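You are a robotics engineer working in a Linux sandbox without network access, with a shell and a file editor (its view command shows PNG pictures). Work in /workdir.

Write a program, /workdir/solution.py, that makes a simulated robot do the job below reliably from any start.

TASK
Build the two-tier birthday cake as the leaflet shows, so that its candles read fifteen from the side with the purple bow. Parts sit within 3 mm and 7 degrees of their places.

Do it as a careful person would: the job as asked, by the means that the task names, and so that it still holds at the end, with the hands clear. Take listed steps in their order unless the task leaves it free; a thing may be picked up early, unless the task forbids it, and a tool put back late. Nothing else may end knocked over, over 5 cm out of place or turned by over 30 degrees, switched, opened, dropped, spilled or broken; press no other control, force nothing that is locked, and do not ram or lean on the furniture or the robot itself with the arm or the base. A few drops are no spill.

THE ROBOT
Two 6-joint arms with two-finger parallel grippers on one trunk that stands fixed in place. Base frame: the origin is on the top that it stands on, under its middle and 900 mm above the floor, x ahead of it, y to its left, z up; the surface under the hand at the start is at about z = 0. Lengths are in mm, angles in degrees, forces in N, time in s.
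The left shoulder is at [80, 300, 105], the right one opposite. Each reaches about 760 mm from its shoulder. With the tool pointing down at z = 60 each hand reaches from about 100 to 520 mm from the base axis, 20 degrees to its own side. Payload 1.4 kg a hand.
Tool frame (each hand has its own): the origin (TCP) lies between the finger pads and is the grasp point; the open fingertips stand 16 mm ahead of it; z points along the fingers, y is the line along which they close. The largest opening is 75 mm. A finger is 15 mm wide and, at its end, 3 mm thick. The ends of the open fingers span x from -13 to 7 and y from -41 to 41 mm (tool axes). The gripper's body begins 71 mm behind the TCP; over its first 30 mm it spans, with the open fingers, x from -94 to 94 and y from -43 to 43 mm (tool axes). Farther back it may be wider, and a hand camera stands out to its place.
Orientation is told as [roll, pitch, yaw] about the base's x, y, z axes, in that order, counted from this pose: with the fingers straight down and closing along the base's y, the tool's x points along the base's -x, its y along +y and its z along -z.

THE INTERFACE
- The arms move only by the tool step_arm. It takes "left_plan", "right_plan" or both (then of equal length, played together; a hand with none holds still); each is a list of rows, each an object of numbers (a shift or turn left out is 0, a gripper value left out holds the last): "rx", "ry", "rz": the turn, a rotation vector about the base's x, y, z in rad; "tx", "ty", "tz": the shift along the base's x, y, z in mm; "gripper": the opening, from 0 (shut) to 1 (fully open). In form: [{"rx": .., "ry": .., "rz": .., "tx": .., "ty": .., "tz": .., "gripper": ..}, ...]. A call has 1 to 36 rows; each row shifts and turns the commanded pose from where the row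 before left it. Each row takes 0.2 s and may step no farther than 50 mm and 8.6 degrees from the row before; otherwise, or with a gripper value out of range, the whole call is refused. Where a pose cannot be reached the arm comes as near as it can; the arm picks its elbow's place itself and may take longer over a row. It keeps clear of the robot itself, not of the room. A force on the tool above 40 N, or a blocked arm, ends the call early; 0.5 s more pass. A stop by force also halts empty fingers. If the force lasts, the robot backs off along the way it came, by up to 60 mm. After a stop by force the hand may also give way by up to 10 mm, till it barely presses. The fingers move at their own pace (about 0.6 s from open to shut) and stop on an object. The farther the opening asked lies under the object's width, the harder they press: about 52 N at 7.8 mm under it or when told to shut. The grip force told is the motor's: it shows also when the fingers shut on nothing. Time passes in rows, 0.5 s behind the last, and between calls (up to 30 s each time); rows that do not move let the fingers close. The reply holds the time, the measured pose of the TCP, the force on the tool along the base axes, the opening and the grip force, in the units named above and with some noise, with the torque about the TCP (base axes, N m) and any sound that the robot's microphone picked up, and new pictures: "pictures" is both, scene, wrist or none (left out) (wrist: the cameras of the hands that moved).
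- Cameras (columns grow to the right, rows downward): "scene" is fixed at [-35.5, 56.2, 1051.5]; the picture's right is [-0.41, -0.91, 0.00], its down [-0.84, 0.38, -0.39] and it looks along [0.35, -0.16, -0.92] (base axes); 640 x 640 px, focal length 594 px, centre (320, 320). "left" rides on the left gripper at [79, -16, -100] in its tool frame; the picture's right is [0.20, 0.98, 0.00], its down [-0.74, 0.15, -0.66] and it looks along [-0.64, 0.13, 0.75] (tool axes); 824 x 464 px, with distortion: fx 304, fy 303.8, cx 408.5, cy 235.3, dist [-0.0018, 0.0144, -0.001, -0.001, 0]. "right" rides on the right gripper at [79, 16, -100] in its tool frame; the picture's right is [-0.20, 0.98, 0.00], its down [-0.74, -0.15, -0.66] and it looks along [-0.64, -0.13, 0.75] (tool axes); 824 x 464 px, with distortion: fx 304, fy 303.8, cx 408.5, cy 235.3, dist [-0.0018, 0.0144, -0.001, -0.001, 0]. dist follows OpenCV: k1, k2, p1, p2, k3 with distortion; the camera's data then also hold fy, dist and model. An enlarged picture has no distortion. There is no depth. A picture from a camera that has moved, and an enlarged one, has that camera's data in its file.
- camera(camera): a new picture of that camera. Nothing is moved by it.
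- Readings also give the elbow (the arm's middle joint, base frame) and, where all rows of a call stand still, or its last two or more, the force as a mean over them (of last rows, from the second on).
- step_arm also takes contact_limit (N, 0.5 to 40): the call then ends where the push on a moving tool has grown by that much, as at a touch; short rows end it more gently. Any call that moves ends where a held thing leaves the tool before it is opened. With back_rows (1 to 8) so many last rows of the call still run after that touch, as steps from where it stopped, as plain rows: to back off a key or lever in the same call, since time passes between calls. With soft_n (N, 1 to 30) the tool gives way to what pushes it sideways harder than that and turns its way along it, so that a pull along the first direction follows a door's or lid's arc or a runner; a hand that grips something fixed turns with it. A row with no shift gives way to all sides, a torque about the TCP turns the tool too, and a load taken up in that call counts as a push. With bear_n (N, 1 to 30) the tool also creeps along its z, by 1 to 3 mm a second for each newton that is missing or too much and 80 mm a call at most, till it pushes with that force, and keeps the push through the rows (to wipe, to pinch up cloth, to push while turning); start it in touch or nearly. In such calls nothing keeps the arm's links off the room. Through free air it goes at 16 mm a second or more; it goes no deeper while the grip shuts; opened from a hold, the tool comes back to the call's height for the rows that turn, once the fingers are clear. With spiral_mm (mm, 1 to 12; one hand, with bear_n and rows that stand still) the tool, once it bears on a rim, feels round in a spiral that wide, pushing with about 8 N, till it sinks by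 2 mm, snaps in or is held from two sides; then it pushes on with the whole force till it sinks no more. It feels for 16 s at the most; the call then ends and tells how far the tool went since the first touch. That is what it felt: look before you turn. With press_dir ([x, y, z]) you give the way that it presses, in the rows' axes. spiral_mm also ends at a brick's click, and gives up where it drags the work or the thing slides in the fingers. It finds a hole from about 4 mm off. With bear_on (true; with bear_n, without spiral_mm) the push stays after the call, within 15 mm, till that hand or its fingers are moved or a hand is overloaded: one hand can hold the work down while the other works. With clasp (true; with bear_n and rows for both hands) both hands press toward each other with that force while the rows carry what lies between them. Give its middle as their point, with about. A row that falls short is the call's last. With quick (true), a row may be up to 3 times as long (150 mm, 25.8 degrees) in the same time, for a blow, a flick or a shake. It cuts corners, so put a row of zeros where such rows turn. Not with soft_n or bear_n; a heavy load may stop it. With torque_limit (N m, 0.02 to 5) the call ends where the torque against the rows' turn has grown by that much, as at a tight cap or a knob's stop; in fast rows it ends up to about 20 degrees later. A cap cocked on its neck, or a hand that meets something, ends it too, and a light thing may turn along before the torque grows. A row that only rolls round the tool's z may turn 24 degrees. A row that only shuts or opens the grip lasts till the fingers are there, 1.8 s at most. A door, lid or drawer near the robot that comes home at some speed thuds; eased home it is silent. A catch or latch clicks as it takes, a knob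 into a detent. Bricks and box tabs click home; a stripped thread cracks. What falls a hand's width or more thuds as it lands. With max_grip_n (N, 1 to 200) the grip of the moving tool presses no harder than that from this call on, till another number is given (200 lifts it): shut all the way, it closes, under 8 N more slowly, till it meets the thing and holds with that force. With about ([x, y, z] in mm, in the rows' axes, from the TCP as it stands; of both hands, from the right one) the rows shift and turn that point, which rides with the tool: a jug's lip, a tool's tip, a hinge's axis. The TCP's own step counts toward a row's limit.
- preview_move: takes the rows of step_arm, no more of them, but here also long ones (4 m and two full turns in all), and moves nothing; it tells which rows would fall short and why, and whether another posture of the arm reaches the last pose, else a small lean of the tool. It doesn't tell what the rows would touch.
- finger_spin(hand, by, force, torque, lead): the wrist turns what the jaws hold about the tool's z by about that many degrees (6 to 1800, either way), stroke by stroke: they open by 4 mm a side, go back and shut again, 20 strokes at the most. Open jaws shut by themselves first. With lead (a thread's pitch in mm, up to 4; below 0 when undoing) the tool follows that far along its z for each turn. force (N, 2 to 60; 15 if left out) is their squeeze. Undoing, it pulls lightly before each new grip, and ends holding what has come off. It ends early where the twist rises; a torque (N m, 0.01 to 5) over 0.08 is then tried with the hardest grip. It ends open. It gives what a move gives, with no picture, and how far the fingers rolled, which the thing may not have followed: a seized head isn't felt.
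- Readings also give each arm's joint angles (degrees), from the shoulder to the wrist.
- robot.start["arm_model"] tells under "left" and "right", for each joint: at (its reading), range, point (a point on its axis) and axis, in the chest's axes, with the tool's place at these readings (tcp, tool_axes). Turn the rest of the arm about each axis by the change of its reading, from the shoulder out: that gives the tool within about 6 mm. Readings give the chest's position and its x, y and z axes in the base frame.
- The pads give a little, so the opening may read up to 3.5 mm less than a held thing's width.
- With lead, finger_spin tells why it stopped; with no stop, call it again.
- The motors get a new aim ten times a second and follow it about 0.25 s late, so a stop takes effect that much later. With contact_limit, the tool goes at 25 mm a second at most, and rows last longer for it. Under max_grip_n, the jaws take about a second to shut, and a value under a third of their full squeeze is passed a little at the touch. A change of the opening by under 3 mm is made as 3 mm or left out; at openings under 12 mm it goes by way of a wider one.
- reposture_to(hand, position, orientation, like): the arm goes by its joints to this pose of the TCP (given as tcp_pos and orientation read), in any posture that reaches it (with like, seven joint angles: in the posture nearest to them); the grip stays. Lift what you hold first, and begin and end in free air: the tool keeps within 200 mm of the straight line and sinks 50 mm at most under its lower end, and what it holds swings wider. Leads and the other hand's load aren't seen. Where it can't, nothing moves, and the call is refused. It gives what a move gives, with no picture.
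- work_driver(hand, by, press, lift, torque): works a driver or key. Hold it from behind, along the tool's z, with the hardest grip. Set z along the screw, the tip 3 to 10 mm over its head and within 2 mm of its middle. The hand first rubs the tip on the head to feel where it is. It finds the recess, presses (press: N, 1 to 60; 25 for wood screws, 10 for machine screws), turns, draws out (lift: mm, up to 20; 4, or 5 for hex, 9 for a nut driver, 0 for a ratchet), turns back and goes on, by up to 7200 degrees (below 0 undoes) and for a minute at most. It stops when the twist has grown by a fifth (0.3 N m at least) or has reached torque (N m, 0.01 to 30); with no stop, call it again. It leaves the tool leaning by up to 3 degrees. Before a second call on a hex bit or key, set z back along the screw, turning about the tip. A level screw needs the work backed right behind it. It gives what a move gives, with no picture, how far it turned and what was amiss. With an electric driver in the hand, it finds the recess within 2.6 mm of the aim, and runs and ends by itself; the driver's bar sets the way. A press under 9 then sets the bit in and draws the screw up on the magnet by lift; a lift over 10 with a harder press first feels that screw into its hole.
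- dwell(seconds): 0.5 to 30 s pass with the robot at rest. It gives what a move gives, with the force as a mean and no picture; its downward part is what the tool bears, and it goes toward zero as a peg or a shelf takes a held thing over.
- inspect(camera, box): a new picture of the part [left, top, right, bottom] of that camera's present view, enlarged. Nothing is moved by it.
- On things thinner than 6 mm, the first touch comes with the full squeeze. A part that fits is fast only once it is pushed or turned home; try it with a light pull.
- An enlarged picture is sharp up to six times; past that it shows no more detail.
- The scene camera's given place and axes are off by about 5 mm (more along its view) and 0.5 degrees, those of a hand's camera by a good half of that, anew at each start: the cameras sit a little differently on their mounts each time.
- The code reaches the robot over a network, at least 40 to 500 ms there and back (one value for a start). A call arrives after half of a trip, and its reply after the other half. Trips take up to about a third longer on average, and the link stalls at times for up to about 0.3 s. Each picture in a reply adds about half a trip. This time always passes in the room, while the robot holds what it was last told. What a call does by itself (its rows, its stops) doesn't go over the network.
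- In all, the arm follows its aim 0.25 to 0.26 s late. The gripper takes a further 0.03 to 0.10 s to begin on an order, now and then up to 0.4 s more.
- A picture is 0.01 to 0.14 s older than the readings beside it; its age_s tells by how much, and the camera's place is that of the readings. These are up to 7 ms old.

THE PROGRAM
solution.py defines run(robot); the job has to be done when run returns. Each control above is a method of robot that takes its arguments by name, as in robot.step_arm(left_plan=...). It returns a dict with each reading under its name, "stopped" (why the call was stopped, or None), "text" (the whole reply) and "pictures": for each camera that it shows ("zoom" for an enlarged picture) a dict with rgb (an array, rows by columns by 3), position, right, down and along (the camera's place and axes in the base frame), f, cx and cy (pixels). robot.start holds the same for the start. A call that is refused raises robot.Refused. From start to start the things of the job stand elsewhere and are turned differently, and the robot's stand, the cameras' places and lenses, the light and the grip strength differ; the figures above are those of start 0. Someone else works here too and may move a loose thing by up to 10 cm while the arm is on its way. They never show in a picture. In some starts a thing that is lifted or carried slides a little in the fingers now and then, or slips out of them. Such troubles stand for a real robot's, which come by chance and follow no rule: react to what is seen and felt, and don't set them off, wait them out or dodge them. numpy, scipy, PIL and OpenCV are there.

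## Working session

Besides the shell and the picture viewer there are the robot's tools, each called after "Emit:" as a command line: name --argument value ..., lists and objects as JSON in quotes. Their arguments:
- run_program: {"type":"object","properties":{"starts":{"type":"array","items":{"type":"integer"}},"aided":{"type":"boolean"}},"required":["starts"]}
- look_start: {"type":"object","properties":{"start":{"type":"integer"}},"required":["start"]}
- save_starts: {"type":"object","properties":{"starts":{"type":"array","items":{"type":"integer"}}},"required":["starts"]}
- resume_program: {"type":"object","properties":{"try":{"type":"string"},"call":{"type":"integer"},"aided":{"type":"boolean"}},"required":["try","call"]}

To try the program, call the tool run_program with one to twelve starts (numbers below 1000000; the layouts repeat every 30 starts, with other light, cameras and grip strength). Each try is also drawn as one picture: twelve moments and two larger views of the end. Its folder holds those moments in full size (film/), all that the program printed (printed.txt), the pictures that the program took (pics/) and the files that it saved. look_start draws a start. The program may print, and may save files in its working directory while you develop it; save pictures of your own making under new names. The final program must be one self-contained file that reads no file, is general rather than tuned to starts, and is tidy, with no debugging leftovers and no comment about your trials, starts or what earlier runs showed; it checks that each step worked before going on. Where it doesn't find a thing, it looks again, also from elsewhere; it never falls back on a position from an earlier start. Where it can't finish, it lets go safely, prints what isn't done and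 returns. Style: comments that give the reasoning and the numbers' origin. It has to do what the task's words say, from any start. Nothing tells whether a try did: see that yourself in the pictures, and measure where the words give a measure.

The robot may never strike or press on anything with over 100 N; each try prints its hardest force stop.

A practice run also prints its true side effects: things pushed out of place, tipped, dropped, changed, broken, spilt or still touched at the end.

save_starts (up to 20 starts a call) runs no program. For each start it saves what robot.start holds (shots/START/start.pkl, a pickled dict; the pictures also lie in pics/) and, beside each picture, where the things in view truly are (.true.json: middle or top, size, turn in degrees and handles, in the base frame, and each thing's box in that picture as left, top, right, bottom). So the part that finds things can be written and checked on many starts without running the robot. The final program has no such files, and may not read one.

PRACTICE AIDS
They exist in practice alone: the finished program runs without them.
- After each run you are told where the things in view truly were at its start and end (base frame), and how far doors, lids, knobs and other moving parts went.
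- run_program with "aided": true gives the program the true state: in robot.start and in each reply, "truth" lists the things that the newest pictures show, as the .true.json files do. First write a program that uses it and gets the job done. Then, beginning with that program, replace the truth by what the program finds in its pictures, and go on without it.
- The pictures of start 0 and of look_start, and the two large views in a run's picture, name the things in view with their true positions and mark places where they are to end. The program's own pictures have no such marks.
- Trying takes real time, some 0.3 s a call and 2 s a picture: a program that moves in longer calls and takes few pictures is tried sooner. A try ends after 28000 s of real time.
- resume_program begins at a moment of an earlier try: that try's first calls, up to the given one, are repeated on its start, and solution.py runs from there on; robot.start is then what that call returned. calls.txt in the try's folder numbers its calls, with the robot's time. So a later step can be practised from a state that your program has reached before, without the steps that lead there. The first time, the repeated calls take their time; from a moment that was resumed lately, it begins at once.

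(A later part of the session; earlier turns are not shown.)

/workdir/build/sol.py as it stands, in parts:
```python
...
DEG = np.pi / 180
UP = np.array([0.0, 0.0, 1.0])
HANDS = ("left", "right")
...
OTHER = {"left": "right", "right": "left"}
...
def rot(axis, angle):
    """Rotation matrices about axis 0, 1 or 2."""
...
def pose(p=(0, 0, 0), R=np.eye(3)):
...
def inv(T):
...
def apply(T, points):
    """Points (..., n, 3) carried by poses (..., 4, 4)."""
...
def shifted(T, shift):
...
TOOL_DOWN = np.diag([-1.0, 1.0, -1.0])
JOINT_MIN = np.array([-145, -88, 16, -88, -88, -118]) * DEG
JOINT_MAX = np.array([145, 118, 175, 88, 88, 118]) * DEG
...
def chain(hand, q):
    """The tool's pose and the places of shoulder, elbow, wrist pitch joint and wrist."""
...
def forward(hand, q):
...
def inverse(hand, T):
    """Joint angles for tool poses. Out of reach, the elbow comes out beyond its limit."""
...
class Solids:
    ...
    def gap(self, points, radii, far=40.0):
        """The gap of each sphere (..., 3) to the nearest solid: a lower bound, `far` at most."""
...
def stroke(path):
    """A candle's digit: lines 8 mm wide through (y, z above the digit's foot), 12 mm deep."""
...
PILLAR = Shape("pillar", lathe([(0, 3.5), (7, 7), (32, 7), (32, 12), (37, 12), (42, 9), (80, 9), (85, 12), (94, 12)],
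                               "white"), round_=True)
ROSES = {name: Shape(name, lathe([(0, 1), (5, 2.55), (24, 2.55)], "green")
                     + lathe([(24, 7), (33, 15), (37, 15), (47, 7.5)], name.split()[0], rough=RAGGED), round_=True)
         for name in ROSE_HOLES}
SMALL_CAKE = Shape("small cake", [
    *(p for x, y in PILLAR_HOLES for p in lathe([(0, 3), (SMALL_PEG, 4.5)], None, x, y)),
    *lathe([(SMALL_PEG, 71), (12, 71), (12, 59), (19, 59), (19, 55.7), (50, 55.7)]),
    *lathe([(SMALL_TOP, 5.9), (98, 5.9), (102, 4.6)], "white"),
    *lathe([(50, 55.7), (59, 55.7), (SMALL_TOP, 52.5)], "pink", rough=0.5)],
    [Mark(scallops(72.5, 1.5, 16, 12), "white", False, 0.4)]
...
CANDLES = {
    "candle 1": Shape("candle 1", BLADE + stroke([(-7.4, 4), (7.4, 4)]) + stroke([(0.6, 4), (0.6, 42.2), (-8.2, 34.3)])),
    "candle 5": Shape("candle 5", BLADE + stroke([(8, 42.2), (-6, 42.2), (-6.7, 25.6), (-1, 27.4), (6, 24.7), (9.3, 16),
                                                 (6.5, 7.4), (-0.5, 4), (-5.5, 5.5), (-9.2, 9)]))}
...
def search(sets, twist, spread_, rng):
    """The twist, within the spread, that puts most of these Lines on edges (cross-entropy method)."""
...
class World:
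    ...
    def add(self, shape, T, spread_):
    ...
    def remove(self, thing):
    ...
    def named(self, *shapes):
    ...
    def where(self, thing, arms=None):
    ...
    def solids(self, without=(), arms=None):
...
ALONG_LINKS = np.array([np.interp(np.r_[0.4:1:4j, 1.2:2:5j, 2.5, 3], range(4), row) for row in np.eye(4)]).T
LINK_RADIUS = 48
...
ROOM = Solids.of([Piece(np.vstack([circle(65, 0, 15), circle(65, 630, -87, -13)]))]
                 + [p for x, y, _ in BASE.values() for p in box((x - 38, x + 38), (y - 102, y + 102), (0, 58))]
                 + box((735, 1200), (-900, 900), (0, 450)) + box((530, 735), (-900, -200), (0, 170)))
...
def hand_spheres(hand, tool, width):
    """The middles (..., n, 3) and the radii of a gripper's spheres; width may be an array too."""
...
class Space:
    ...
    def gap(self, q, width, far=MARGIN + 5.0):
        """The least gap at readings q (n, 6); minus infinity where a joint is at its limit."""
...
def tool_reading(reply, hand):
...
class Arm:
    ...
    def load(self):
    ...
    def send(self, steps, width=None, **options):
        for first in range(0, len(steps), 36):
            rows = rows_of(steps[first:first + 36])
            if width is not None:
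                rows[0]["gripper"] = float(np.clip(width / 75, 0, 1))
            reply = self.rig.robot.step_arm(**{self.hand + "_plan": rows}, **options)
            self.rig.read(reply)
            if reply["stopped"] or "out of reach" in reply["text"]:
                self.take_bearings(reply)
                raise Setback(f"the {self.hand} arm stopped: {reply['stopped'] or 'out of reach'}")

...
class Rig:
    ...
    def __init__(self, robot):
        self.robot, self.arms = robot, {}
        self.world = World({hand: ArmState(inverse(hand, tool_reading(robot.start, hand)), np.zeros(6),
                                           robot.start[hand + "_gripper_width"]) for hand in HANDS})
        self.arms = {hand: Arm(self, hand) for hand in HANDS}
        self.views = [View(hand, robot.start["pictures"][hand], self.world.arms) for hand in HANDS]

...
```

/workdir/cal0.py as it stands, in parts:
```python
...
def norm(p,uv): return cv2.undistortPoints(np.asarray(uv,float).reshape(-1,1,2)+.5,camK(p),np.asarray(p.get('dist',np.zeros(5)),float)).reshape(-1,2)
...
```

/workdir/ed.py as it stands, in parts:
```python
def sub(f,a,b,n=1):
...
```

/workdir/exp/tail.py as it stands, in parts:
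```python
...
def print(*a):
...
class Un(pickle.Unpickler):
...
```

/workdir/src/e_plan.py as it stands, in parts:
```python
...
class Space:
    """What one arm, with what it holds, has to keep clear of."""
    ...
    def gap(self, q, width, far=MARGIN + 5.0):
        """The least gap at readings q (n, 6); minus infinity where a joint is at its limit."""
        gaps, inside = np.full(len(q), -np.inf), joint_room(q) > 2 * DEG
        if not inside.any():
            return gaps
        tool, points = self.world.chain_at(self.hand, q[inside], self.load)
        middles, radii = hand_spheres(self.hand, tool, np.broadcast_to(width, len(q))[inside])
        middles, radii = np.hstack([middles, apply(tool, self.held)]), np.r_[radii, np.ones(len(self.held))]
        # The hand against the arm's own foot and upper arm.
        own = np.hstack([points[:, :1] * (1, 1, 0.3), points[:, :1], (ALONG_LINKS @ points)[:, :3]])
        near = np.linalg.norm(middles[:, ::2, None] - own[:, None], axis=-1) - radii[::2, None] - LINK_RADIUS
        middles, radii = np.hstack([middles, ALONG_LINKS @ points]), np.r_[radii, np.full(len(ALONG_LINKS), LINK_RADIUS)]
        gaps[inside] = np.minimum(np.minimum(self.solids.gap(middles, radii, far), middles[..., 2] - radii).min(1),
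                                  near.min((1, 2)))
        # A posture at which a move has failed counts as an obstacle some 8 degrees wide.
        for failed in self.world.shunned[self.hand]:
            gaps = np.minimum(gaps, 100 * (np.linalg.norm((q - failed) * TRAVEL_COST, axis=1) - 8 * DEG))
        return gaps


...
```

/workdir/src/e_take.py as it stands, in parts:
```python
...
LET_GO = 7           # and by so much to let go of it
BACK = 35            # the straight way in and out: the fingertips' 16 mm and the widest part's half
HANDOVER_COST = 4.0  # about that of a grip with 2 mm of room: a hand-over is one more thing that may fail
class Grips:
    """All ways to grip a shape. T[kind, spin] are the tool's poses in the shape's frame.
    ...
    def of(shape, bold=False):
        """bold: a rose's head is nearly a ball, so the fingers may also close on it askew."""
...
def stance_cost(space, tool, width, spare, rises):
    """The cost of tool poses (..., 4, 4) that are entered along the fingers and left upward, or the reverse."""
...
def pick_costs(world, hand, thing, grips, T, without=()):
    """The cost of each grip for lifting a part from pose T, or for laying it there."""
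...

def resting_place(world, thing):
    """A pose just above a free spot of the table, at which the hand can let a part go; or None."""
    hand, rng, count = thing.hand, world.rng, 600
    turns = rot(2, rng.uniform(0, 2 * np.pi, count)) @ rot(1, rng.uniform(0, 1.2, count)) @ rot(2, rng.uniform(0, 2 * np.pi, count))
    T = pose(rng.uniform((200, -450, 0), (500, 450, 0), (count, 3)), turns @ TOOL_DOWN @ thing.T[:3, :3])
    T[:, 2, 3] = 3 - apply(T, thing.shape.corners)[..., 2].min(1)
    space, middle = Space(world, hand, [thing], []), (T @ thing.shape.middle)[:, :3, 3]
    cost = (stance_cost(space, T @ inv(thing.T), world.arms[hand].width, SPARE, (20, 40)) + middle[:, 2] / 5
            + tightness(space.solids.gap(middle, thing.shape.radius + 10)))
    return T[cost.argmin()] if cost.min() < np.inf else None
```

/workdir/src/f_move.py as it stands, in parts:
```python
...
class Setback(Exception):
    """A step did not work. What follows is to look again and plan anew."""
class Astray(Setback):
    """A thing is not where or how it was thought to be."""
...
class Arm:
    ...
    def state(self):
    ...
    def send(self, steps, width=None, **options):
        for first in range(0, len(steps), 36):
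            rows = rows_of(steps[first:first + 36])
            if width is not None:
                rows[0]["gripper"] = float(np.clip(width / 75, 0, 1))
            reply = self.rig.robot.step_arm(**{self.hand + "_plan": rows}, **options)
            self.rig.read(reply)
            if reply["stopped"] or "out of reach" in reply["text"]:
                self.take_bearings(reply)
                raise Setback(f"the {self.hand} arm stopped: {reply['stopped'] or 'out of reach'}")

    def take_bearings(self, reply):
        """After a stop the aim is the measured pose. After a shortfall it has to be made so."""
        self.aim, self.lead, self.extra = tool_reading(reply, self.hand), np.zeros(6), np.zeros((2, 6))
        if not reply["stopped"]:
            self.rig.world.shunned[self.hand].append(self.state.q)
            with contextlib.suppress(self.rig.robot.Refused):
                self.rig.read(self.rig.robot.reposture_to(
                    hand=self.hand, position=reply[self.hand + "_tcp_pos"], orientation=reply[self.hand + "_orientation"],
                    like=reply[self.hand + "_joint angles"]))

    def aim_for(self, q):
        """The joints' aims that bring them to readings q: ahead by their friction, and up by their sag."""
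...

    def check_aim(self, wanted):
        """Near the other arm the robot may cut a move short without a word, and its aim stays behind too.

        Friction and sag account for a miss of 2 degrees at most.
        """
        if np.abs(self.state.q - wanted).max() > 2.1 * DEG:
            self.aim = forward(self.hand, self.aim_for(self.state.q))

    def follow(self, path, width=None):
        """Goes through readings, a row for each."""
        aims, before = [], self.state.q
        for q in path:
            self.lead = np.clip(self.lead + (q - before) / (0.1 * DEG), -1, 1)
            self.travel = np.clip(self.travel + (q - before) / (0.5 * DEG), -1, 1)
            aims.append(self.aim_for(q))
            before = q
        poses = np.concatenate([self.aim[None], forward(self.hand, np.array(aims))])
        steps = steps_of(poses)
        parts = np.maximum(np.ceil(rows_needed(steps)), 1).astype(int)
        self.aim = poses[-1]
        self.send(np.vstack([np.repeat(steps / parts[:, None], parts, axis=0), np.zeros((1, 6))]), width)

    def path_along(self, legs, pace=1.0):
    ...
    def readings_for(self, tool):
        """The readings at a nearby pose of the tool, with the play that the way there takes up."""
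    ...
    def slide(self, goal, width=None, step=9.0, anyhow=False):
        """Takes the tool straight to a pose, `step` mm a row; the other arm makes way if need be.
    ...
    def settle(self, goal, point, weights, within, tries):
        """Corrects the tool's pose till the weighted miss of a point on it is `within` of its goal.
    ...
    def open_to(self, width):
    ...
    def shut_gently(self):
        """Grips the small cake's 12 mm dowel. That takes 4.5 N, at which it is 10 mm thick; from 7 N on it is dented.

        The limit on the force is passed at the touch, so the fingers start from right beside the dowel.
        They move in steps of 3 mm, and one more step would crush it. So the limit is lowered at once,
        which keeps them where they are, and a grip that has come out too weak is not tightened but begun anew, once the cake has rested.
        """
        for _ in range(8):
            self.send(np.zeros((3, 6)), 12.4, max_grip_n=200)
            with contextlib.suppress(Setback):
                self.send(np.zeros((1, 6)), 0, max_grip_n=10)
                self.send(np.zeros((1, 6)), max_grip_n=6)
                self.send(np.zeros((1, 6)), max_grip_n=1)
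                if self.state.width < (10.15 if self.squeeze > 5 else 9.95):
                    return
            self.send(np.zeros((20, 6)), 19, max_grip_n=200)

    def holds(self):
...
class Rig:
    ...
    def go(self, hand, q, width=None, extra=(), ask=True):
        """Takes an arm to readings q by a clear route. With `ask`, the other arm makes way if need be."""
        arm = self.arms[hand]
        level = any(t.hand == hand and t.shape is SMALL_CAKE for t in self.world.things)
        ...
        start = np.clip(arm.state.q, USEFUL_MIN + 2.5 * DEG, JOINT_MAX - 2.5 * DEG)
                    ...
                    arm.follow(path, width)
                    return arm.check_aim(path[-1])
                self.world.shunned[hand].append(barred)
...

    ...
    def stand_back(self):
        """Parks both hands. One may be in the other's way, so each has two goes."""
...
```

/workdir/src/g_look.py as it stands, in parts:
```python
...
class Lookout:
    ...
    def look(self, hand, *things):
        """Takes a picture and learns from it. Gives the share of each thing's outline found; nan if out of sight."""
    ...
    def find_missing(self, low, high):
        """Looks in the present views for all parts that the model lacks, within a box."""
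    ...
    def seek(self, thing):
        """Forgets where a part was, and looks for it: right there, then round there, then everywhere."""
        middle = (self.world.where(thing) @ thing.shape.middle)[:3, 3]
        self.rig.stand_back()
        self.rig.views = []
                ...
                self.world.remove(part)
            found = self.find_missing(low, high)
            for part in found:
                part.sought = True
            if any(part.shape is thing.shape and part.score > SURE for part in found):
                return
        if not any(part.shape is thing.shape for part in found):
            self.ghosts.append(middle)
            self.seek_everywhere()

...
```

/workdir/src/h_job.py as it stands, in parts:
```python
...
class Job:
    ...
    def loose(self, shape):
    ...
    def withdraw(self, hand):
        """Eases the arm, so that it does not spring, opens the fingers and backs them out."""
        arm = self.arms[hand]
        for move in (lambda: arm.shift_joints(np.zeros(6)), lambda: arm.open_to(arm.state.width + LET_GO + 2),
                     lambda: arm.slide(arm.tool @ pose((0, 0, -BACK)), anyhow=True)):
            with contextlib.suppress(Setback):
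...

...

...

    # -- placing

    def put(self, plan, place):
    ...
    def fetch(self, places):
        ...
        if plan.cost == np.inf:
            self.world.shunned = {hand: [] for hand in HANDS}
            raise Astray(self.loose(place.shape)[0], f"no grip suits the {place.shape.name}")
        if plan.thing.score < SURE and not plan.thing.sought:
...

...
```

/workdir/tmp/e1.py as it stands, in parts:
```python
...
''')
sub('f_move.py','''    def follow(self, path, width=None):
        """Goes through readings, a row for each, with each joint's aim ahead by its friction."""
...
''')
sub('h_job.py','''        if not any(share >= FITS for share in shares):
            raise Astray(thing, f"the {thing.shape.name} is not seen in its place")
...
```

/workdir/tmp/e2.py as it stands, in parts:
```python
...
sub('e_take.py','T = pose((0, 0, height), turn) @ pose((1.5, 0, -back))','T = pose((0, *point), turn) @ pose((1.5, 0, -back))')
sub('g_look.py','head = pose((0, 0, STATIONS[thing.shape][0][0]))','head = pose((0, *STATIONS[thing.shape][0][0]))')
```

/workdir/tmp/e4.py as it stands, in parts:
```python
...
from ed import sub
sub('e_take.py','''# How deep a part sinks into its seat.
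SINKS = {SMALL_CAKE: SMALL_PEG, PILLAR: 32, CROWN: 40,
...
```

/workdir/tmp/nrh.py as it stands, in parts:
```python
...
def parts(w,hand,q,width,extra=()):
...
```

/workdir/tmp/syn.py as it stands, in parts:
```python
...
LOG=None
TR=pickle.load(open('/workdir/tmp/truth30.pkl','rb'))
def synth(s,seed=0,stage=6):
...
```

```bash
cd /workdir; cat > tmp/aim.py <<'E'
import sys;sys.path.insert(0,'/workdir');sys.path.insert(0,'/workdir/build')
import pickle,numpy as np
from sol import *
np.set_printoptions(linewidth=200,suppress=True,precision=1)
def track(run,h,a,b,thr=0):
    L=pickle.load(open(f'/workdir/runs/{run}/log.pkl','rb'));aim=tool_reading(L[0][2],h)
    for i,(n,k,r) in enumerate(L[:b+1]):
        if n=='reposture_to' and k['hand']==h: aim=tool_reading(r,h)
        if n!='step_arm' or h+'_plan' not in k: continue
        for x in k[h+'_plan']:
            aim=pose(aim[:3,3]+[x.get(c,0) for c in('tx','ty','tz')],Rotation.from_rotvec([x.get(c,0) for c in('rx','ry','rz')]).as_matrix()@aim[:3,:3])
        T=tool_reading(r,h);d=(inverse(h,aim)-inverse(h,T))/DEG
        if i>=a and np.abs(d).max()>=thr: print(i,len(k[h+'_plan']),'q',inverse(h,T)/DEG,'aim-q',d,'F',r[h+'_force'],r['text'].split('time:')[0][:150].strip())
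        if r['stopped']: aim=T
if __name__=='__main__': track(sys.argv[1],sys.argv[2],int(sys.argv[3]),int(sys.argv[4]),float(sys.argv[5]) if len(sys.argv)>5 else 0)
E
python3 tmp/aim.py 053_start264 right 313 349; python3 - <<'E'
import pickle
L=pickle.load(open('/workdir/runs/053_start264/log.pkl','rb'))
print(L[337][2]['text'][:700])
E
```

```text
313 1 q [ 34.6  -1.8 104.5  38.  -22.4 -64.3] aim-q [ 0.2 -1.2 -0.4  0.1 -0.3  0.3] F [1.5, 0.6, 0.4] 
315 24 q [ 48.4 -33.6 126.2  64.8   0.    6.1] aim-q [ 0.6 -0.1  0.8 -1.6  0.8  0.5] F [1.0, 0.2, 2.8] 
319 1 q [ 48.5 -33.5 126.2  64.6   0.1   6.2] aim-q [ 0.5 -0.3  0.8 -1.3  0.7  0.4] F [2.1, 0.7, 1.5] 
321 3 q [ 48.7 -37.2 131.9  59.2   0.3   6.1] aim-q [ 0.7 -0.6  1.  -1.1 -0.9 -1. ] F [2.3, 0.7, 3.0] 
323 1 q [ 48.8 -37.4 132.   59.    0.2   6.1] aim-q [ 0.6 -0.4  0.9 -1.  -0.9 -1. ] F [1.7, 0.9, 1.6] 
324 2 q [ 48.6 -38.6 133.4  57.8   0.1   6.3] aim-q [ 0.9 -0.4  0.6 -0.8 -1.  -1.1] F [2.2, -0.1, 3.0] 
325 2 q [ 48.4 -39.1 133.7  57.7   0.    6.3] aim-q [-0.  -1.1  0.9 -0.3 -0.1 -0.4] F [0.2, 1.9, 3.1] 
326 2 q [ 48.3 -39.2 133.8  57.7   0.    6.4] aim-q [ 0.3 -1.6  1.2 -0.3 -0.1 -1.1] F [0.4, 1.0, 2.1] 
327 2 q [ 48.3 -39.2 133.8  57.7   0.    6.4] aim-q [ 0.4 -2.   1.3 -0.2 -0.1 -1.3] F [1.1, 2.1, 2.3] 
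328 2 q [ 48.3 -39.3 133.9  57.7   0.    6.4] aim-q [ 0.4 -2.4  1.5 -0.2 -0.1 -1.5] F [0.9, 0.9, 2.0] 
329 2 q [ 48.3 -39.3 133.9  57.7   0.    6.4] aim-q [ 0.4 -2.8  1.7 -0.2 -0.  -1.7] F [1.7, 1.2, 2.3] 
330 2 q [ 48.4 -39.3 134.   57.7  -0.    6.3] aim-q [ 0.2 -2.9  1.9 -0.2  0.  -1.8] F [0.1, 1.0, 1.2] 
331 2 q [ 48.4 -39.4 134.   57.7  -0.    6.3] aim-q [ 0.4 -2.9  2.  -0.2 -0.1 -1. ] F [0.5, 1.0, 1.5] 
332 2 q [ 48.5 -33.9 133.5  58.   -0.    5.8] aim-q [ 0.2 -2.3  1.3 -0.4 -0.  -0.3] F [-2.6, 1.2, 0.8] 
334 6 q [ 48.8 -34.1 134.2  57.1  -0.1   5.4] aim-q [ 1.5 -7.4  7.1 -5.1 -1.9 -1.8] F [2.1, 1.0, 2.5] 
336 6 q [ 48.8 -33.5 134.2  57.3  -0.    5.3] aim-q [ 1.6 -8.   8.  -5.9 -2.  -1.7] F [0.6, 1.3, 2.5] 
338 6 q [ 48.7 -32.9 134.1  57.3  -0.    5.3] aim-q [ 1.6 -8.7  8.4 -6.3 -2.  -1.7] F [0.9, 1.5, 2.2] 
339 3 q [ 48.2 -24.  128.   62.8   0.5   5.2] aim-q [ 1.  -6.9  6.8 -5.8 -0.7 -0.9] F [-4.3, -0.4, -1.8] 
341 1 q [ 48.1 -24.  128.   62.9   0.6   5.5] aim-q [ 1.1 -6.9  6.8 -5.9 -0.8 -1.2] F [-3.3, -0.9, -2.0] 
343 2 q [ 48.  -18.  123.7  66.9   0.6   5.3] aim-q [ 0.6 -5.7  7.7 -6.5 -0.1 -0.7] F [-4.3, -1.5, 3.2] 
344 2 q [ 47.9 -11.5 118.8  71.9   0.6   5.1] aim-q [ 0.4 -7.   5.6 -5.1  0.  -0.6] F [-4.1, -1.9, -8.6] 
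345 2 q [ 47.7 -11.4 117.   72.4   0.5   5.1] aim-q [ 0.5 -7.1  7.4 -5.6  0.1 -0.5] F [-1.8, -0.2, -2.2] 
347 5 q [ 46.7  -7.8 101.4  86.8   0.5   5.8] aim-q [ 0.9 -6.6  7.3 -5.6  0.1 -0.6] F [-2.8, -1.6, -2.8] 
349 1 q [ 46.7  -7.8 101.3  87.    0.4   5.9] aim-q [ 0.8 -6.6  7.4 -5.8  0.2 -0.6] F [-2.7, -1.9, -3.3] 
every row is in reach
```

```bash
cd /workdir; cat > tmp/drift.py <<'E'
import sys;sys.path.insert(0,'/workdir');sys.path.insert(0,'/workdir/build')
import pickle,numpy as np,glob
from sol import *
np.set_printoptions(linewidth=200,suppress=True,precision=0)
def segs(h,q):
    tool,p=chain(h,q);P=np.vstack([p,tool[:3,3]-tool[:3,2]*60]);return [np.linspace(a,b,12) for a,b in zip(P,P[1:])]
for f in sorted(glob.glob('/workdir/runs/053*/log.pkl')):
    L=pickle.load(open(f,'rb'));aim={h:tool_reading(L[0][2],h) for h in HANDS};prev={h:0 for h in HANDS}
    for i,(n,k,r) in enumerate(L):
        if n=='reposture_to': aim[k['hand']]=tool_reading(r,k['hand']);prev[k['hand']]=0
        if n!='step_arm': continue
        for h in HANDS:
            if h+'_plan' not in k: continue
            for x in k[h+'_plan']:
                aim[h]=pose(aim[h][:3,3]+[x.get(c,0) for c in('tx','ty','tz')],Rotation.from_rotvec([x.get(c,0) for c in('rx','ry','rz')]).as_matrix()@aim[h][:3,:3])
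            T=tool_reading(r,h);q=inverse(h,T);d=(inverse(h,aim[h])-q)/DEG
            if (np.abs(d-prev[h])[:3].max()>3.2 and np.abs(d[:3]).max()>3 and len(k[h+'_plan'])<36) or 'out of reach' in r['text']:
                qo=inverse(OTHER[h],tool_reading(r,OTHER[h]));A,B=segs(h,q),segs(OTHER[h],qo)
                D=np.array([[np.linalg.norm(a[:,None]-b,axis=-1).min() for b in B] for a in A]);ij=np.unravel_index(D.argmin(),D.shape)
                mast=[np.linalg.norm(a[:,:2],axis=1).min() for a in A]
                print(f[19:27],i,h[0],'q',q/DEG,'d',d,'F%.0f'%np.linalg.norm(r[h+'_force']),'arms %.0f'%D.min(),[int(a) for a in ij],'mast %.0f'%min(mast),r['text'].split('time:')[0][:110].strip().replace('\n',' '))
            prev[h]=d
            if r['stopped']: aim[h]=T;prev[h]=0
E
python3 tmp/drift.py
```

```text
tart243/ 18 r q [ -13.  -42.   79.   71.   42. -109.] d [ 4. -0. -1. -0. -3. -1.] F2 arms 503 [0, 0] mast 259 
tart243/ 249 l q [ 37. -13. 135.  63. -13. -28.] d [-1. -1.  2. -3. -1.  1.] F4 arms 517 [0, 0] mast 279 
tart250/ 18 r q [  -5.  -42.   80.   71.   35. -111.] d [-4. -0. -1.  0.  4.  1.] F2 arms 506 [3, 1] mast 258 
tart250/ 430 l q [-23.  59.  43.  49.  34.  69.] d [ 0.  3. -4.  2. -0.  1.] F9 arms 259 [0, 3] mast 299 
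tart250/ 439 l q [-23.  61.  41.  47.  34.  67.] d [ 0.  2. -5.  3.  1.  0.] F9 arms 263 [0, 3] mast 300 
tart260/ 18 r q [ -19.  -42.   78.   73.   48. -106.] d [ 9. -1.  1. -2. -8. -5.] F0 arms 488 [0, 0] mast 259 
tart260/ 205 r q [ 33.  20.  89.  52.  -0. -74.] d [ 50. -70.  68. -47. -67.  50.] F1 arms 467 [3, 0] mast 284 
tart260/ 254 l q [-110.  -65.  150.   59.   42.  -72.] d [-5.  2.  1.  1.  3.  6.] F3 arms 132 [3, 3] mast 229 
tart260/ 342 l q [-39.  48.  53.  71. -43. 109.] d [ 0. -0.  5. -4. -1. -0.] F1 arms 190 [3, 3] mast 270 
tart262/ 251 l q [ 18.  -3. 132.  66. -49. -24.] d [-1.  1.  1. -1. -2. -1.] F2 arms 190 [3, 3] mast 309 
tart262/ 255 l q [ 32.  22. 128.  80. -52. -49.] d [ 2.  3.  2.  2. -5. -4.] F2 arms 239 [3, 3] mast 320 
tart262/ 452 l q [-76.  -1. 108.  72.  60. -47.] d [ 54. -28. -21.  10. -50.  -3.] F2 arms 109 [3, 2] mast 131 
tart262/ 598 r q [ 23. -11. 108.  59.  -6. -93.] d [ 34.  -2.   3. -11. -22. -10.] F1 arms 523 [3, 0] mast 300 
tart262/ 640 l q [ 20. -74. 145.  55.  31.  97.] d [ 5. -2.  2. -1. -4. -3.] F3 arms 498 [1, 0] mast 262 
tart262/ 681 l q [-56.  15.  80.  42. -23.  90.] d [-7.  4.  1. -2. -2.  6.] F3 arms 277 [3, 0] mast 217 
tart262/ 683 l q [-56.  38.  47.  63. -35.  87.] d [-1.  4. -3.  3. -2. -0.] F8 arms 262 [3, 0] mast 217 
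tart262/ 686 l q [ 21.  36.  52.  49.  -2. 107.] d [ 0. -1.  6. -3. -0.  1.] F2 arms 593 [0, 0] mast 317 
tart264/ 334 r q [ 49. -34. 134.  57.  -0.   5.] d [ 2. -7.  7. -5. -2. -2.] F3 arms 215 [3, 3] mast 245 
tart267/ 18 r q [ -14.  -42.   78.   72.   43. -108.] d [ 4. -0.  0. -1. -4. -2.] F3 arms 503 [0, 0] mast 257 
tart267/ 170 r q [-17. -63. 136.  68.  45.  13.] d [ 2. -2.  3. -2.  1. -1.] F3 arms 211 [3, 3] mast 270 
tart267/ 304 r q [ 71.  29.  90.  24. -61. -91.] d [-5.  6. -3. -2.  5. -8.] F6 arms 139 [3, 0] mast 152 
tart267/ 412 r q [ 42.  54.  39.  43.  40. -14.] d [-0.  3. -5.  1.  1. -2.] F8 arms 188 [3, 3] mast 264 
tart267/ 452 r q [43. 58. 41. 53. 43. 46.] d [ 0.  3. -5.  2.  1.  0.] F10 arms 404 [3, 0] mast 260 
tart267/ 458 r q [45. 62. 40. 47. 43. 43.] d [ 0.  4. -6.  2. -1. -1.] F8 arms 390 [3, 0] mast 254 
tart267/ 461 r q [45. 64. 33. 52. 42. 42.] d [  0.   6. -10.   6.  -0.  -1.] F8 arms 390 [3, 0] mast 254 
```

```bash
cd /workdir; sl(){ grep -v "  see" runs/053_start$1/log.txt | awk -v A=$2 -v B=$3 '{n=substr($1,2)+0; if(n>=A&&n<=B)print}' | grep -v "refused\|sits\|change_side" | cut -c1-170; }; echo 264; sl 264 373 470 | grep -v "no clear route" | head -20;  echo 240; sl 240 440 540; echo 253; sl 253 326 440 | head -40
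```

```text
264
[413 t783 c111] find_missing [('red rose', 1.07, [535, 97, 32], 136)] (2s)
[413 t783 c111] seek red rose (7s)
[413 t783 c111] checkpoint 413
[413 t783 c112] plan_pick red rose left cost 9.6 w30 z25 lean 160 at None from [521.  88.  49.] tilt 136 (1s)
[425 t804 c112] shut (30.2, 24.8) (0s)
[428 t807 c112] gauge gr (0s)
[428 t807 c113] plan_held red rose right cost 8.8 w30 z45 lean 10 at [397. 162. 135.] (0s)
[435 t818 c113] checkpoint 435
[435 t818 c114] plan_held red rose right cost 9.0 w30 z45 lean 10 at [392. 111. 198.] (0s)
[442 t825 c114] checkpoint 442
[442 t825 c115] plan_held red rose right cost 8.9 w30 z45 lean 10 at [421. -91. 146.] (0s)
[449 t833 c115] checkpoint 449
[449 t833 c116] plan_held red rose right cost 9.0 w30 z45 lean 10 at [265. -35. 189.] (0s)
[456 t840 c116] checkpoint 456
[456 t840 c116] plan_held red rose right cost 9.0 w30 z45 lean 10 at [248.  55. 158.] (0s)
[463 t847 c117] checkpoint 463
[463 t847 c117] plan_held red rose right cost 9.1 w30 z45 lean 10 at [395.  59. 222.] (0s)
[470 t854 c118] checkpoint 470
[470 t854 c118] plan_held red rose right cost 9.0 w30 z45 lean 10 at [220.  19. 177.] (0s)
240
[443 t765 c101] gauge r doubt 1.95 (0s)
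[443 t765 c101] let go [-1.6  0.9 -0.7] [0.4, 4.0, 3.5]
[449 t770 c101] checkpoint 449
[449 t770 c101] plan_pick yellow rose left cost inf w30 z33 lean 170 at None from [514.  61.  -1.] tilt 61 (0s)
[449 t770 c114] plan_pick yellow rose left cost 29.4 w30 z42 lean 40 at None from [514.  61.  -1.] tilt 61 (13s)
[455 t790 c114] SETBACK the yellow rose is not as it was
[458 t793 c114] the yellow rose is not as it was
[476 t831 c118] find_missing [('yellow rose', 0.93, [493, 57, 9], 57)] (3s)
[476 t831 c118] seek yellow rose (4s)
[476 t831 c118] checkpoint 476
[476 t831 c118] plan_pick yellow rose left cost inf w30 z33 lean 170 at None from [513.  60.  -4.] tilt 57 (0s)
[476 t831 c119] plan_pick yellow rose left cost inf w30 z33 lean 170 at None from [513.  60.  -4.] tilt 57 (1s)
[476 t831 c119] SETBACK no grip suits the yellow rose
[476 t831 c119] no grip suits the yellow rose
[492 t872 c121] find_missing [('yellow rose', 0.98, [493, 58, 10], 63)] (2s)
[492 t872 c121] seek yellow rose (2s)
[492 t872 c121] checkpoint 492
[492 t872 c122] plan_pick yellow rose left cost inf w30 z33 lean 170 at None from [514.  61.  -0.] tilt 63 (0s)
[492 t872 c122] plan_pick yellow rose left cost inf w30 z33 lean 170 at None from [514.  61.  -0.] tilt 63 (1s)
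[492 t872 c122] SETBACK no grip suits the yellow rose
[492 t872 c122] no grip suits the yellow rose
[508 t909 c126] find_missing [('yellow rose', 0.9, [494, 58, 11], 63)] (3s)
[523 t944 c130] find_missing [('yellow rose', 1.07, [493, 58, 10], 62)] (4s)
[523 t944 c130] seek yellow rose (8s)
[523 t944 c130] checkpoint 523
[523 t944 c131] plan_pick yellow rose left cost inf w30 z33 lean 170 at None from [514.  60.  -1.] tilt 62 (0s)
[523 t944 c132] plan_pick yellow rose left cost inf w30 z33 lean 170 at None from [514.  60.  -1.] tilt 62 (1s)
[523 t944 c132] SETBACK no grip suits the yellow rose
[523 t944 c132] no grip suits the yellow rose
[540 t989 c135] find_missing [('yellow rose', 0.89, [493, 57, 10], 64)] (2s)
[540 t989 c138] SETBACK no clear route for the right arm
[540 t989 c138] checkpoint 540
[540 t989 c138] Traceback (most recent call last):
253
[338 t747 c118] find_missing [('yellow rose', 0.78, [390, 37, 17], 63)] (1s)
[338 t747 c120] SETBACK no clear route for the right arm
[338 t747 c120] no clear route for the right arm
[338 t747 c120] checkpoint 338
[338 t747 c120] plan_pick yellow rose left cost inf w30 z33 lean 170 at None from [402.  19.   6.] tilt 63 (0s)
[338 t747 c121] plan_pick red rose left cost 3.8 w30 z44 lean 40 at None from [322. 328.  10.] tilt 65 (0s)
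[352 t780 c121] shut (30.4, 21.2) (0s)
[355 t784 c121] gauge r (0s)
[359 t796 c122] gauge r (0s)
[363 t804 c122] gauge r (0s)
[367 t813 c122] gauge gr (0s)
[367 t813 c122] plan_held red rose left cost 2.6 w32 z43 lean 40 at None (0s)
[376 t843 c123] gauge gr doubt 1.41 (0s)
[380 t853 c123] gauge gr doubt 0.51 (0s)
[384 t859 c124] gauge gr doubt 0.61 (0s)
[386 t862 c124] poke (array([ 0.1, -0.4, -5.7]), [-1.4, 0.0, 0.7]) (0s)
[392 t870 c124] gauge r doubt 2.00 (0s)
[392 t870 c124] let go [ 0.8  0.5 -1.4] [0.6, 0.3, 3.3]
[398 t878 c124] checkpoint 398
[398 t878 c125] plan_pick yellow rose left cost inf w30 z33 lean 170 at None from [402.  19.   6.] tilt 63 (0s)
[398 t878 c125] plan_pick red rose right cost 13.3 w30 z40 lean 50 at None from [430. 286.  11.] tilt 63 (0s)
[412 t906 c125] shut (30.4, 21.9) (0s)
[415 t909 c126] gauge gr (0s)
[415 t909 c126] plan_held red rose right cost 4.6 w32 z41 lean 50 at None (0s)
[421 t926 c126] gauge gr doubt 0.44 (0s)
[425 t931 c126] gauge gr doubt 0.39 (0s)
[427 t934 c126] poke (array([-1.4,  0.4, -7.4]), [-1.4, -0.3, -0.7]) (0s)
[433 t942 c127] gauge r doubt 1.98 (0s)
[433 t942 c127] let go [-1.3 -0.1 -1. ] [-3.4, -3.9, 5.9]
[439 t950 c127] checkpoint 439
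[439 t950 c127] Traceback (most recent call last):
```

```bash
cd /workdir; cat > tmp/selfc.py <<'E'
import sys;sys.path.insert(0,'/workdir');sys.path.insert(0,'/workdir/build')
import pickle,numpy as np,glob,re
from sol import *
np.set_printoptions(linewidth=200,suppress=True,precision=0)
def own(h,q,w):
    tool,points=chain(h,q[None]);m,r=hand_spheres(h,tool,np.array([w]))
    o=np.hstack([points[:,:1]*(1,1,.3),points[:,:1],(ALONG_LINKS@points)[:,:3]])
    d=(np.linalg.norm(m[:,:,None]-o[:,None],axis=-1)-r[:,None]-LINK_RADIUS)[0];i,j=np.unravel_index(d.argmin(),d.shape)
    return d.min(),int(j),apply(inv(tool[0]),m[0,i][None])[0],ROOM.gap(m[0],r,200).min()
rows=[]
for f in sorted(glob.glob('/workdir/runs/053*/log.pkl')+glob.glob('/workdir/runs/027*/log.pkl')):
    L=pickle.load(open(f,'rb'))
    for i,(n,k,r) in enumerate(L):
        if n!='step_arm': continue
        for h in HANDS:
            if h+'_plan' not in k: continue
            q=inverse(h,tool_reading(r,h));bad='out of reach' in r['text'] or ('053_start264' in f and 326<=i<=338)
            if q[2]>115*DEG or bad: rows.append((own(h,q,r[h+'_gripper_width']),bad,f[14:26],i,h[0],q/DEG,re.search(r'out of reach.{0,170}',r['text'].replace('\n',' '))[0] if 'out of reach' in r['text'] else ''))
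for x in rows:
    if x[1] and '053' in x[2] and not ('264' in x[2] and x[3]!=334): print('%.0f'%x[0][0],x[0][1],x[0][2],'room %.0f'%x[0][3],*x[2:])
g=np.array([x[0][0] for x in rows if not x[1]]);print(len(g),np.percentile(g,[0,1,2,5,10,25]))
last=None
for x in sorted([x for x in rows if not x[1]],key=lambda x:x[0][0])[:60]:
    if x[2]!=last: print('ok %.0f'%x[0][0],x[0][1],x[0][2],'room %.0f'%x[0][3],*x[2:])
    last=x[2]
E
python3 tmp/selfc.py | head -40;  grep -v "  see\|refused" runs/053_start264/log.txt | tail -12 | cut -c1-150; python3 - <<'E'
import sys;sys.path.insert(0,'/workdir/build')
from sol import *
print(JOINT_MIN/DEG,JOINT_MAX/DEG)
E
```

```text
3 1 [  87.  -18. -111.] room 65 053_start243 249 l [ 37. -13. 135.  63. -13. -28.] out of reach, approached as far as the arm can: row 2 (row 2: the arm would meet the robot's body; short by 6.0 mm and 1.0 degrees) right_tcp_pos: [229.4, -419.8, 364.9] right_orient
5 2 [  87.  -18. -111.] room 77 053_start262 251 l [ 18.  -3. 132.  66. -49. -24.] out of reach, approached as far as the arm can: row 20 (row 20: the arm would meet the robot's body; short by 6.0 mm and 1.0 degrees) right_tcp_pos: [282.8, 105.3, 58.6] right_orient
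5 1 [  87.  -18. -111.] room 44 053_start262 255 l [ 32.  22. 128.  80. -52. -49.] out of reach, approached as far as the arm can: row 12 (row 12: the arm would meet the robot's body; short by 3.0 mm and 3.0 degrees) right_tcp_pos: [283.0, 105.6, 59.4] right_orient
99 4 [  87.  -18. -111.] room 52 053_start262 452 l [-76.  -1. 108.  72.  60. -47.] out of reach, approached as far as the arm can: row 14 (row 14: the arm would meet the other arm; short by 6.0 mm and 3.0 degrees) right_tcp_pos: [388.5, 74.9, 84.9] right_orientatio
-3 1 [  87.   18. -111.] room 69 053_start264 334 r [ 49. -34. 134.  57.  -0.   5.] 
-12 2 [  87.   18. -111.] room 92 053_start267 170 r [-17. -63. 136.  68.  45.  13.] out of reach, approached as far as the arm can: row 14 (row 14: the arm would meet the robot's body; short by 7.0 mm and 1.0 degrees) right joints allow a turn about the tool's z of:
236 4 [ -44.    0. -175.] room 89 053_start267 304 r [ 71.  29.  90.  24. -61. -91.] out of reach, approached as far as the arm can: row 22 (row 22: the arm would meet the other arm; short by 6.0 mm and 1.0 degrees) right joints allow a turn about the tool's z of: [2
4365 [-22.   6.  12.  27.  41.  70.]
ok -22 2 [  87.  -18. -111.] room 73 027_start203 1039 l [ 26. -45. 129.  80.  26.  -5.] 
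ok -12 2 [  87.   18. -111.] room 89 027_start181 939 r [ 24. -30. 131.  74.  53.  20.] 
ok -10 1 [  87.   18. -111.] room 18 053_start262 421 r [-29. -48. 145.  63.  54.  68.] 
ok -9 2 [  87.   18. -111.] room 108 053_start250 143 r [-26.   1. 125.  78.  48.  22.] 
ok -4 1 [  87.   18. -111.] room 15 053_start262 411 r [-14. -50. 149.  45.  47.  48.] 
ok -3 2 [  87.   18. -111.] room 96 027_start183 1090 r [ 38. -56. 126.  80.  20.   1.] 
ok -3 1 [  87.   18. -111.] room 29 053_start262 404 r [-15. -49. 145.  49.  47.  49.] 
ok -1 1 [  87.   18. -111.] room 74 053_start264 325 r [ 48. -39. 134.  58.   0.   6.] 
ok -1 1 [  87.   18. -111.] room 16 053_start262 416 r [-14. -50. 151.  43.  46.  48.] 
ok -0 1 [  87.  -18. -111.] room 27 053_start260 413 l [-24. -65. 154.  25. -34. -16.] 
ok -0 2 [  87.   18. -111.] room 34 027_start200 979 r [-73.  -3. 121.  79.  18.  22.] 
ok -0 1 [  87.   18. -111.] room 27 053_start262 408 r [-15. -50. 145.  49.  47.  50.] 
ok -0 2 [  87.   18. -111.] room 34 027_start200 978 r [-73.  -3. 121.  79.  18.  22.] 
ok 0 1 [  87.   18. -111.] room 75 053_start264 324 r [ 49. -39. 133.  58.   0.   6.] 
ok 1 1 [  87.   18. -111.] room 27 053_start262 407 r [-15. -49. 145.  49.  47.  51.] 
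ok 2 2 [  87.  -18. -111.] room 70 027_start183 260 l [ 23.  11. 124.  72.   1.  -3.] 
ok 2 2 [  87.   18. -111.] room 56 027_start200 1114 r [-30. -30. 127.  73. -11.  19.] 
ok 2 2 [  87.  -18. -111.] room 70 027_start183 259 l [ 23.  11. 124.  72.   1.  -3.] 
ok 2 1 [  87.  -18. -111.] room 65 053_start243 251 l [ 37. -13. 135.  63. -13. -28.] 
ok 3 2 [  87.   18. -111.] room 56 027_start200 1115 r [-29. -30. 127.  73. -11.  19.] 
ok 3 2 [  87.   18. -111.] room 90 053_start269 56 r [ -1. -20. 130.  72.  54.   8.] 
ok 3 2 [  87.  -18. -111.] room 73 053_start243 266 l [ 25.  13. 122.  73.  -1. -11.] 
ok 3 2 [  87.   18. -111.] room 90 053_start269 55 r [ -1. -20. 130.  72.  53.   8.] 
ok 3 2 [  87.  -18. -111.] room 73 053_start243 265 l [ 25.  13. 122.  73.  -1. -11.] 
ok 4 3 [  87.   18. -111.] room 117 027_start183 1006 r [ -5. -44. 137.  85.  69.   3.] 
ok 4 1 [  87.   18. -111.] room 99 027_start209 696 r [-11. -46. 132.  62.  19.  15.] 
ok 5 3 [  87.   18. -111.] room 117 027_start183 1005 r [ -4. -44. 137.  85.  69.   3.] 
ok 6 1 [  87.   18. -111.] room 77 053_start264 323 r [ 49. -37. 132.  59.   0.   6.] 
ok 6 2 [  87.   18. -111.] room 65 027_start200 955 r [-34. -50. 130.  76.   3. -15.] 
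ok 6 2 [  87.  -18. -111.] room 70 053_start243 263 l [ 25.  16. 124.  69.  -1. -11.] 
ok 6 2 [  87.   18. -111.] room 65 027_start200 954 r [-34. -50. 130.  76.   3. -15.] 
ok 6 2 [  87.  -18. -111.] room 69 053_start243 262 l [ 25.  15. 124.  69.  -1. -11.] 
[489 t873 c121] plan_held red rose right cost 9.0 w30 z45 lean 10 at [228.  69. 185.] (0s)
[495 t876 c121] SETBACK no clear route for the right arm
[495 t876 c121] no clear route for the right arm
[496 t880 c121] checkpoint 496
[496 t880 c121] plan_held red rose right cost 9.0 w30 z45 lean 10 at [284. 102. 186.] (0s)
[502 t884 c122] SETBACK no clear route for the right arm
[502 t884 c122] no clear route for the right arm
[506 t894 c122] gauge gr (0s)
[510 t898 c122] let go [ -95.  -513.8  -23.8] [-0.5, 0.9, 6.3]
[521 t911 c123] SETBACK no clear route for the right arm
[525 t911 c123] SETBACK no clear route for the right arm
[525 t911 c123] Not done: red rose, red rose, small cake, crown, candle 1, candle 5.
[-145.  -88.   16.  -88.  -88. -118.] [145. 118. 175.  88.  88. 118.]
```

```bash
cd /workdir; python3 - <<'E'
from ed import sub
sub('f_move.py','''        They move in steps of 3 mm, and one more step would crush it. So the limit is lowered at once,
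        which keeps them where they are, and a grip that has come out too weak is not tightened but begun anew, once the cake has rested.
        """
        for _ in range(8):
            self.send(np.zeros((3, 6)), 12.4, max_grip_n=200)
            with contextlib.suppress(Setback):
                self.send(np.zeros((1, 6)), 0, max_grip_n=10)
                self.send(np.zeros((1, 6)), max_grip_n=6)
                self.send(np.zeros((1, 6)), max_grip_n=1)
                if self.state.width < (10.15 if self.squeeze > 5 else 9.95):
                    return
            self.send(np.zeros((20, 6)), 19, max_grip_n=200)
''','''        They move in steps of 3 mm, and one more step would crush it. So the limit follows the force
        down as the cake yields, which keeps them where they are. A grip that has come out too weak or
        too hard is not put right but begun anew, once the cake has rested.
        """
        self.open_to(19)
        for _ in range(8):
            self.send(np.zeros((3, 6)), 12.4, max_grip_n=200)
            with contextlib.suppress(Setback):
                for limit in (10, 6, 3.5):
                    self.send(np.zeros((1, 6)), 0 if limit == 10 else None, max_grip_n=limit)
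                    if self.squeeze > limit + 9:
                        raise Setback("the grip is too hard")
                if self.state.width < (10.15 if self.squeeze > 5 else 9.95):
                    return
            self.send(np.zeros((20, 6)), 19, max_grip_n=200)
''')
sub('f_move.py','''        self.aim, self.lead, self.extra = tool_reading(reply, self.hand), np.zeros(6), np.zeros((2, 6))
        if not reply["stopped"]:
            self.rig.world.shunned[self.hand].append(self.state.q)
            with''','''        self.aim, self.lead, self.extra = tool_reading(reply, self.hand), np.zeros(6), np.zeros((2, 6))
        if not reply["stopped"]:
            self.rig.world.shunned[self.hand].append(self.state.q)
            with''')
sub('f_move.py','''        self.send(np.vstack([np.repeat(steps / parts[:, None], parts, axis=0), np.zeros((1, 6))]), width)
''','''        reply = self.send(np.vstack([np.repeat(steps / parts[:, None], parts, axis=0), np.zeros((1, 6))]), width)
        # Near itself the robot may cut a slow move short without a word.
        if len(path) < 12 and np.linalg.norm((forward(self.hand, path[-1]) - forward(self.hand, self.state.q))[:3, 3]) > 25:
            self.take_bearings(reply)
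''')
sub('f_move.py','''                raise Setback(f"the {self.hand} arm stopped: {reply['stopped'] or 'out of reach'}")
''','''                raise Setback(f"the {self.hand} arm stopped: {reply['stopped'] or 'out of reach'}")
        return reply
''')
sub('f_move.py','''    def check_aim(self, wanted):
        """Near the other arm the robot may cut a move short without a word, and its aim stays behind too.

        Friction and sag account for a miss of 2 degrees at most.
        """
        if np.abs(self.state.q - wanted).max() > 2.1 * DEG:
            self.aim = forward(self.hand, self.aim_for(self.state.q))
''','''    def check_aim(self):
        """Where the robot has cut a move short, its aim has stayed behind too.

        In free air, friction and sag account for a miss of 2 degrees at most.
        """
        if np.abs(inverse(self.hand, self.aim) - self.aim_for(self.state.q)).max() > 2.1 * DEG:
            self.aim = forward(self.hand, self.aim_for(self.state.q))
''')
sub('f_move.py','''                    return arm.check_aim(path[-1])''','''                    return arm.check_aim()''')
sub('f_move.py','''        arm = self.arms[hand]
        level = any(''','''        arm = self.arms[hand]
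        arm.check_aim()
        level = any(''')
sub('e_plan.py','''        # The hand against the arm's own foot and upper arm.
        own = np.hstack([points[:, :1] * (1, 1, 0.3), points[:, :1], (ALONG_LINKS @ points)[:, :3]])
        near = np.linalg.norm(middles[:, ::2, None] - own[:, None], axis=-1) - radii[::2, None] - LINK_RADIUS
''','''        # The hand against the arm's own foot, its shoulder, which is 11 mm thicker, and its upper arm.
        own = np.hstack([points[:, :1] * (1, 1, 0.3), points[:, :1], (ALONG_LINKS @ points)[:, :3]])
        near = np.linalg.norm(middles[:, ::2, None] - own[:, None], axis=-1) - radii[::2, None] - LINK_RADIUS - (0, 11, 0, 0, 0)
''')
sub('e_take.py','''(200, -450, 0), (500, 450, 0)''','''(200, -350, 0), (500, 300, 0)''')
sub('g_look.py','''        middle = (self.world.where(thing) @ thing.shape.middle)[:3, 3]
        self.rig.stand_back()''','''        middle = (thing.T @ thing.shape.middle)[:3, 3]
        self.rig.stand_back()''')
sub('g_look.py','''            found = self.find_missing(low, high)
            for part in found:
                part.sought = True
''','''            found = self.find_missing(low, high)
            if not self.world.named(SMALL_CAKE) and thing.shape is SMALL_CAKE:
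                # It is too big to vanish, and the arms have to go on keeping clear of it.
                found.append(self.world.add(SMALL_CAKE, thing.T, (3, 5)))
                found[-1].score = 0
            for part in found:
                part.sought = True
''')
sub('e_take.py','''def resting_place(world, thing):''','''def plan_nudge(world, thing):
    """A stroke of the fingertips that pushes a cornered part into the open.

    Gives the hand and the tool's poses at the stroke's ends; or None.
    """
    rng, count, corners = world.rng, 12000, apply(thing.T, thing.shape.corners)
    middle, floor = corners.mean(0), corners[:, 2].min()
    heading, side = rng.uniform(0, 2 * np.pi, (2, count))
    way = np.c_[np.cos(heading), np.sin(heading), np.zeros(count)]
    ahead = middle + way * rng.uniform(25, 70, (count, 1))
    # The fingers stand across the way like a fork, from which a round part does not roll off.
    turns = (rot(2, side) @ rot(1, rng.uniform(0, 1.1, count))
             @ rot(2, heading - side + rng.integers(2, size=count) * np.pi + rng.normal(0, 0.4, count)) @ TOOL_DOWN)
    start = pose(middle - way * (((middle - corners) @ way.T).max(0)[:, None] + 9), turns)
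    start[:, 2, 3] = max(floor, 0) + 9
    start = start @ pose((-2, 0, -16))
    end = shifted(start, ahead - middle + 9 * way)
    options = []
    for hand in HANDS:
        space = Space(world, hand, [thing], [])
        free = np.flatnonzero(space.solids.gap(np.linspace(middle, ahead, 4)[1:] + 4 * UP, 12).min(0) > 0)
        cost = stance_cost(Space(world, hand, others=[]), start[free], FORK, 0, ())
        free, cost = free[cost < np.inf], cost[cost < np.inf]
        cost += sum(stance_cost(space, T, FORK, 0, ()) for T in (end[free], (start[free] + end[free]) / 2))
        # The best place is one with room above it, and near to the robot.
        cost += np.linalg.norm(ahead[free], axis=1) / 20 - space.solids.gap(ahead[free] + 90 * UP, 0, 80).clip(max=80) / 3
        options += [(c, hand, start[k], end[k]) for c, k in zip(cost, free) if c < np.inf]
    return min(options, key=lambda option: option[0])[1:] if options else None


def resting_place(world, thing):''')
sub('e_take.py','''BACK = 35   ''','''FORK = 10            # the opening with which the fingertips push a part
BACK = 35   ''')
sub('h_job.py','''    # -- placing
''','''    def nudge(self, thing):
        """Pushes a part that no grip suits to where there is more room."""
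        if (stroke := plan_nudge(self.world, thing)) is None:
            return
        (hand, start, end), arm = stroke, self.arms[stroke[0]]
        self.rig.go(hand, self.world.readings_for(hand, start @ pose((0, 0, -BACK))), FORK)
        self.eyes.look(hand)
        with contextlib.suppress(Setback):
            arm.slide(shifted(start, 4 * UP))
            arm.settle(start, np.array([0, 0, 16]), np.diag([1, 1, 1, 25, 25, 25]), 2, 3)
            arm.slide(end, step=5)
            thing.T = shifted(thing.T, 0.7 * (end - start)[:3, 3])
        arm.slide(arm.tool @ pose((0, 0, -BACK)), anyhow=True)

    # -- placing
''')
sub('h_job.py','''            self.world.shunned = {hand: [] for hand in HANDS}
            raise Astray(self.loose(place.shape)[0], f"no grip suits the {place.shape.name}")''','''            self.world.shunned, thing = {hand: [] for hand in HANDS}, self.loose(place.shape)[0]
            if thing.sought and thing.T[2, 2] < 0.9:
                self.nudge(thing)
            raise Astray(thing, f"no grip suits the {place.shape.name}")''')
E
python3 build.py; sed -n 1,60p rp.py | cut -c1-200 | grep -n "def " ; cat > tmp/nud.py <<'E'
import sys;sys.path.insert(0,'/workdir');sys.path.insert(0,'/workdir/tmp')
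from syn import *
import rp
def rep(w,t):
    t0=time.time();s=plan_nudge(w,t)
    if s is None: return print('  none',time.time()-t0)
    h,a,b=s;print('  ',h,apply(a,[(0,0,16)]).round(),'->',apply(b,[(0,0,16)]).round(),'z',a[:3,2].round(2),'x',a[:3,0].round(2),'gap',Space(w,h,[t],[]).gap(w.readings_for(h,np.array([a,b])),10).round(1),round(time.time()-t0,1))
    T=t.T;t.T=shifted(T,.8*(b-a)[:3,3]);print('   then',[round(pick_costs(w,'left',t,Grips.of(t.shape,bo),t.T).min(),1) for bo in (0,1)]);t.T=T
for run,ck in (('053_start240',540),('053_start253',439),('053_start260',545)):
    job=Un(open(f'/workdir/runs/{run}/ck{ck}.pkl','rb')).load();w=job.world
    for sh in ROSES.values():
        for t in job.loose(sh):
            c=[round(min(pick_costs(w,h,t,Grips.of(sh,bo),t.T).min() for h in HANDS),1) for bo in (0,1)]
            print(run,sh.name,(t.T@sh.middle)[:3,3].round(),c)
            if c[1]>12: rep(w,t)
for s,pos,tilt,name in ((1,(520,175,14),65,'red rose'),(23,(528,66,15),90,'pillar')):
    for yaw in ((0,90,180,270) if name!='pillar' else (270,)):
        w=synth(s,0,4);sh=ROSES.get(name,PILLAR)
        for t in w.things[:]:
            if t.shape in (ROSES.values()) or t.shape is sh or t.shape in CANDLES.values(): w.remove(t)
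        T=pose(pos,rot(2,yaw*DEG)@rot(1,tilt*DEG))@inv(sh.middle);T[2,3]+=3-apply(T,sh.corners)[:,2].min()
        print(s,yaw);rep(w,w.add(sh,T,(1,1)))
E
python3 tmp/nud.py
```

```text
5:_t=_t.split('_measure=')[0].replace('def print','def print_')
11:    def __init__(s,L,n,stop=None): s.L=L;s.n=n;s.start=L[0][2];s.stop=stop;s.truth=[]
12:    def __getattr__(s,name):
14:        def f(**k):
22:def resume(run,n,stop=None,f=None):
27:def show(w,view,things,s=1.5):
34:def save(ims,cols=2):
39:def stateat(L,n):
48:def scaled(shape,M):
56:def fitscale(w,v,t,d,ratios,others=(1,),sp=(1.5,1.5,1.5,2,2,2)):
053_start240 yellow rose [493.  57.  10.] [np.float64(inf), np.float64(13.2)]
  none 0.3334052562713623
053_start253 yellow rose [390.  37.  17.] [np.float64(inf), np.float64(8.9)]
053_start260 red rose [503.   5.  24.] [np.float64(2.0), np.float64(2.0)]
1 0
  none 0.5029306411743164
1 90
  none 0.4401130676269531
1 180
  none 0.43363404273986816
1 270
  none 0.4802134037017822
23 270
   left [[563.  73.  12.]] -> [[520.  82.  12.]] z [ 0.1 -0.8 -0.6] x [-0.99 -0.05 -0.1 ] gap [3.1 3. ] 0.4
   then [np.float64(inf), np.float64(inf)]
```

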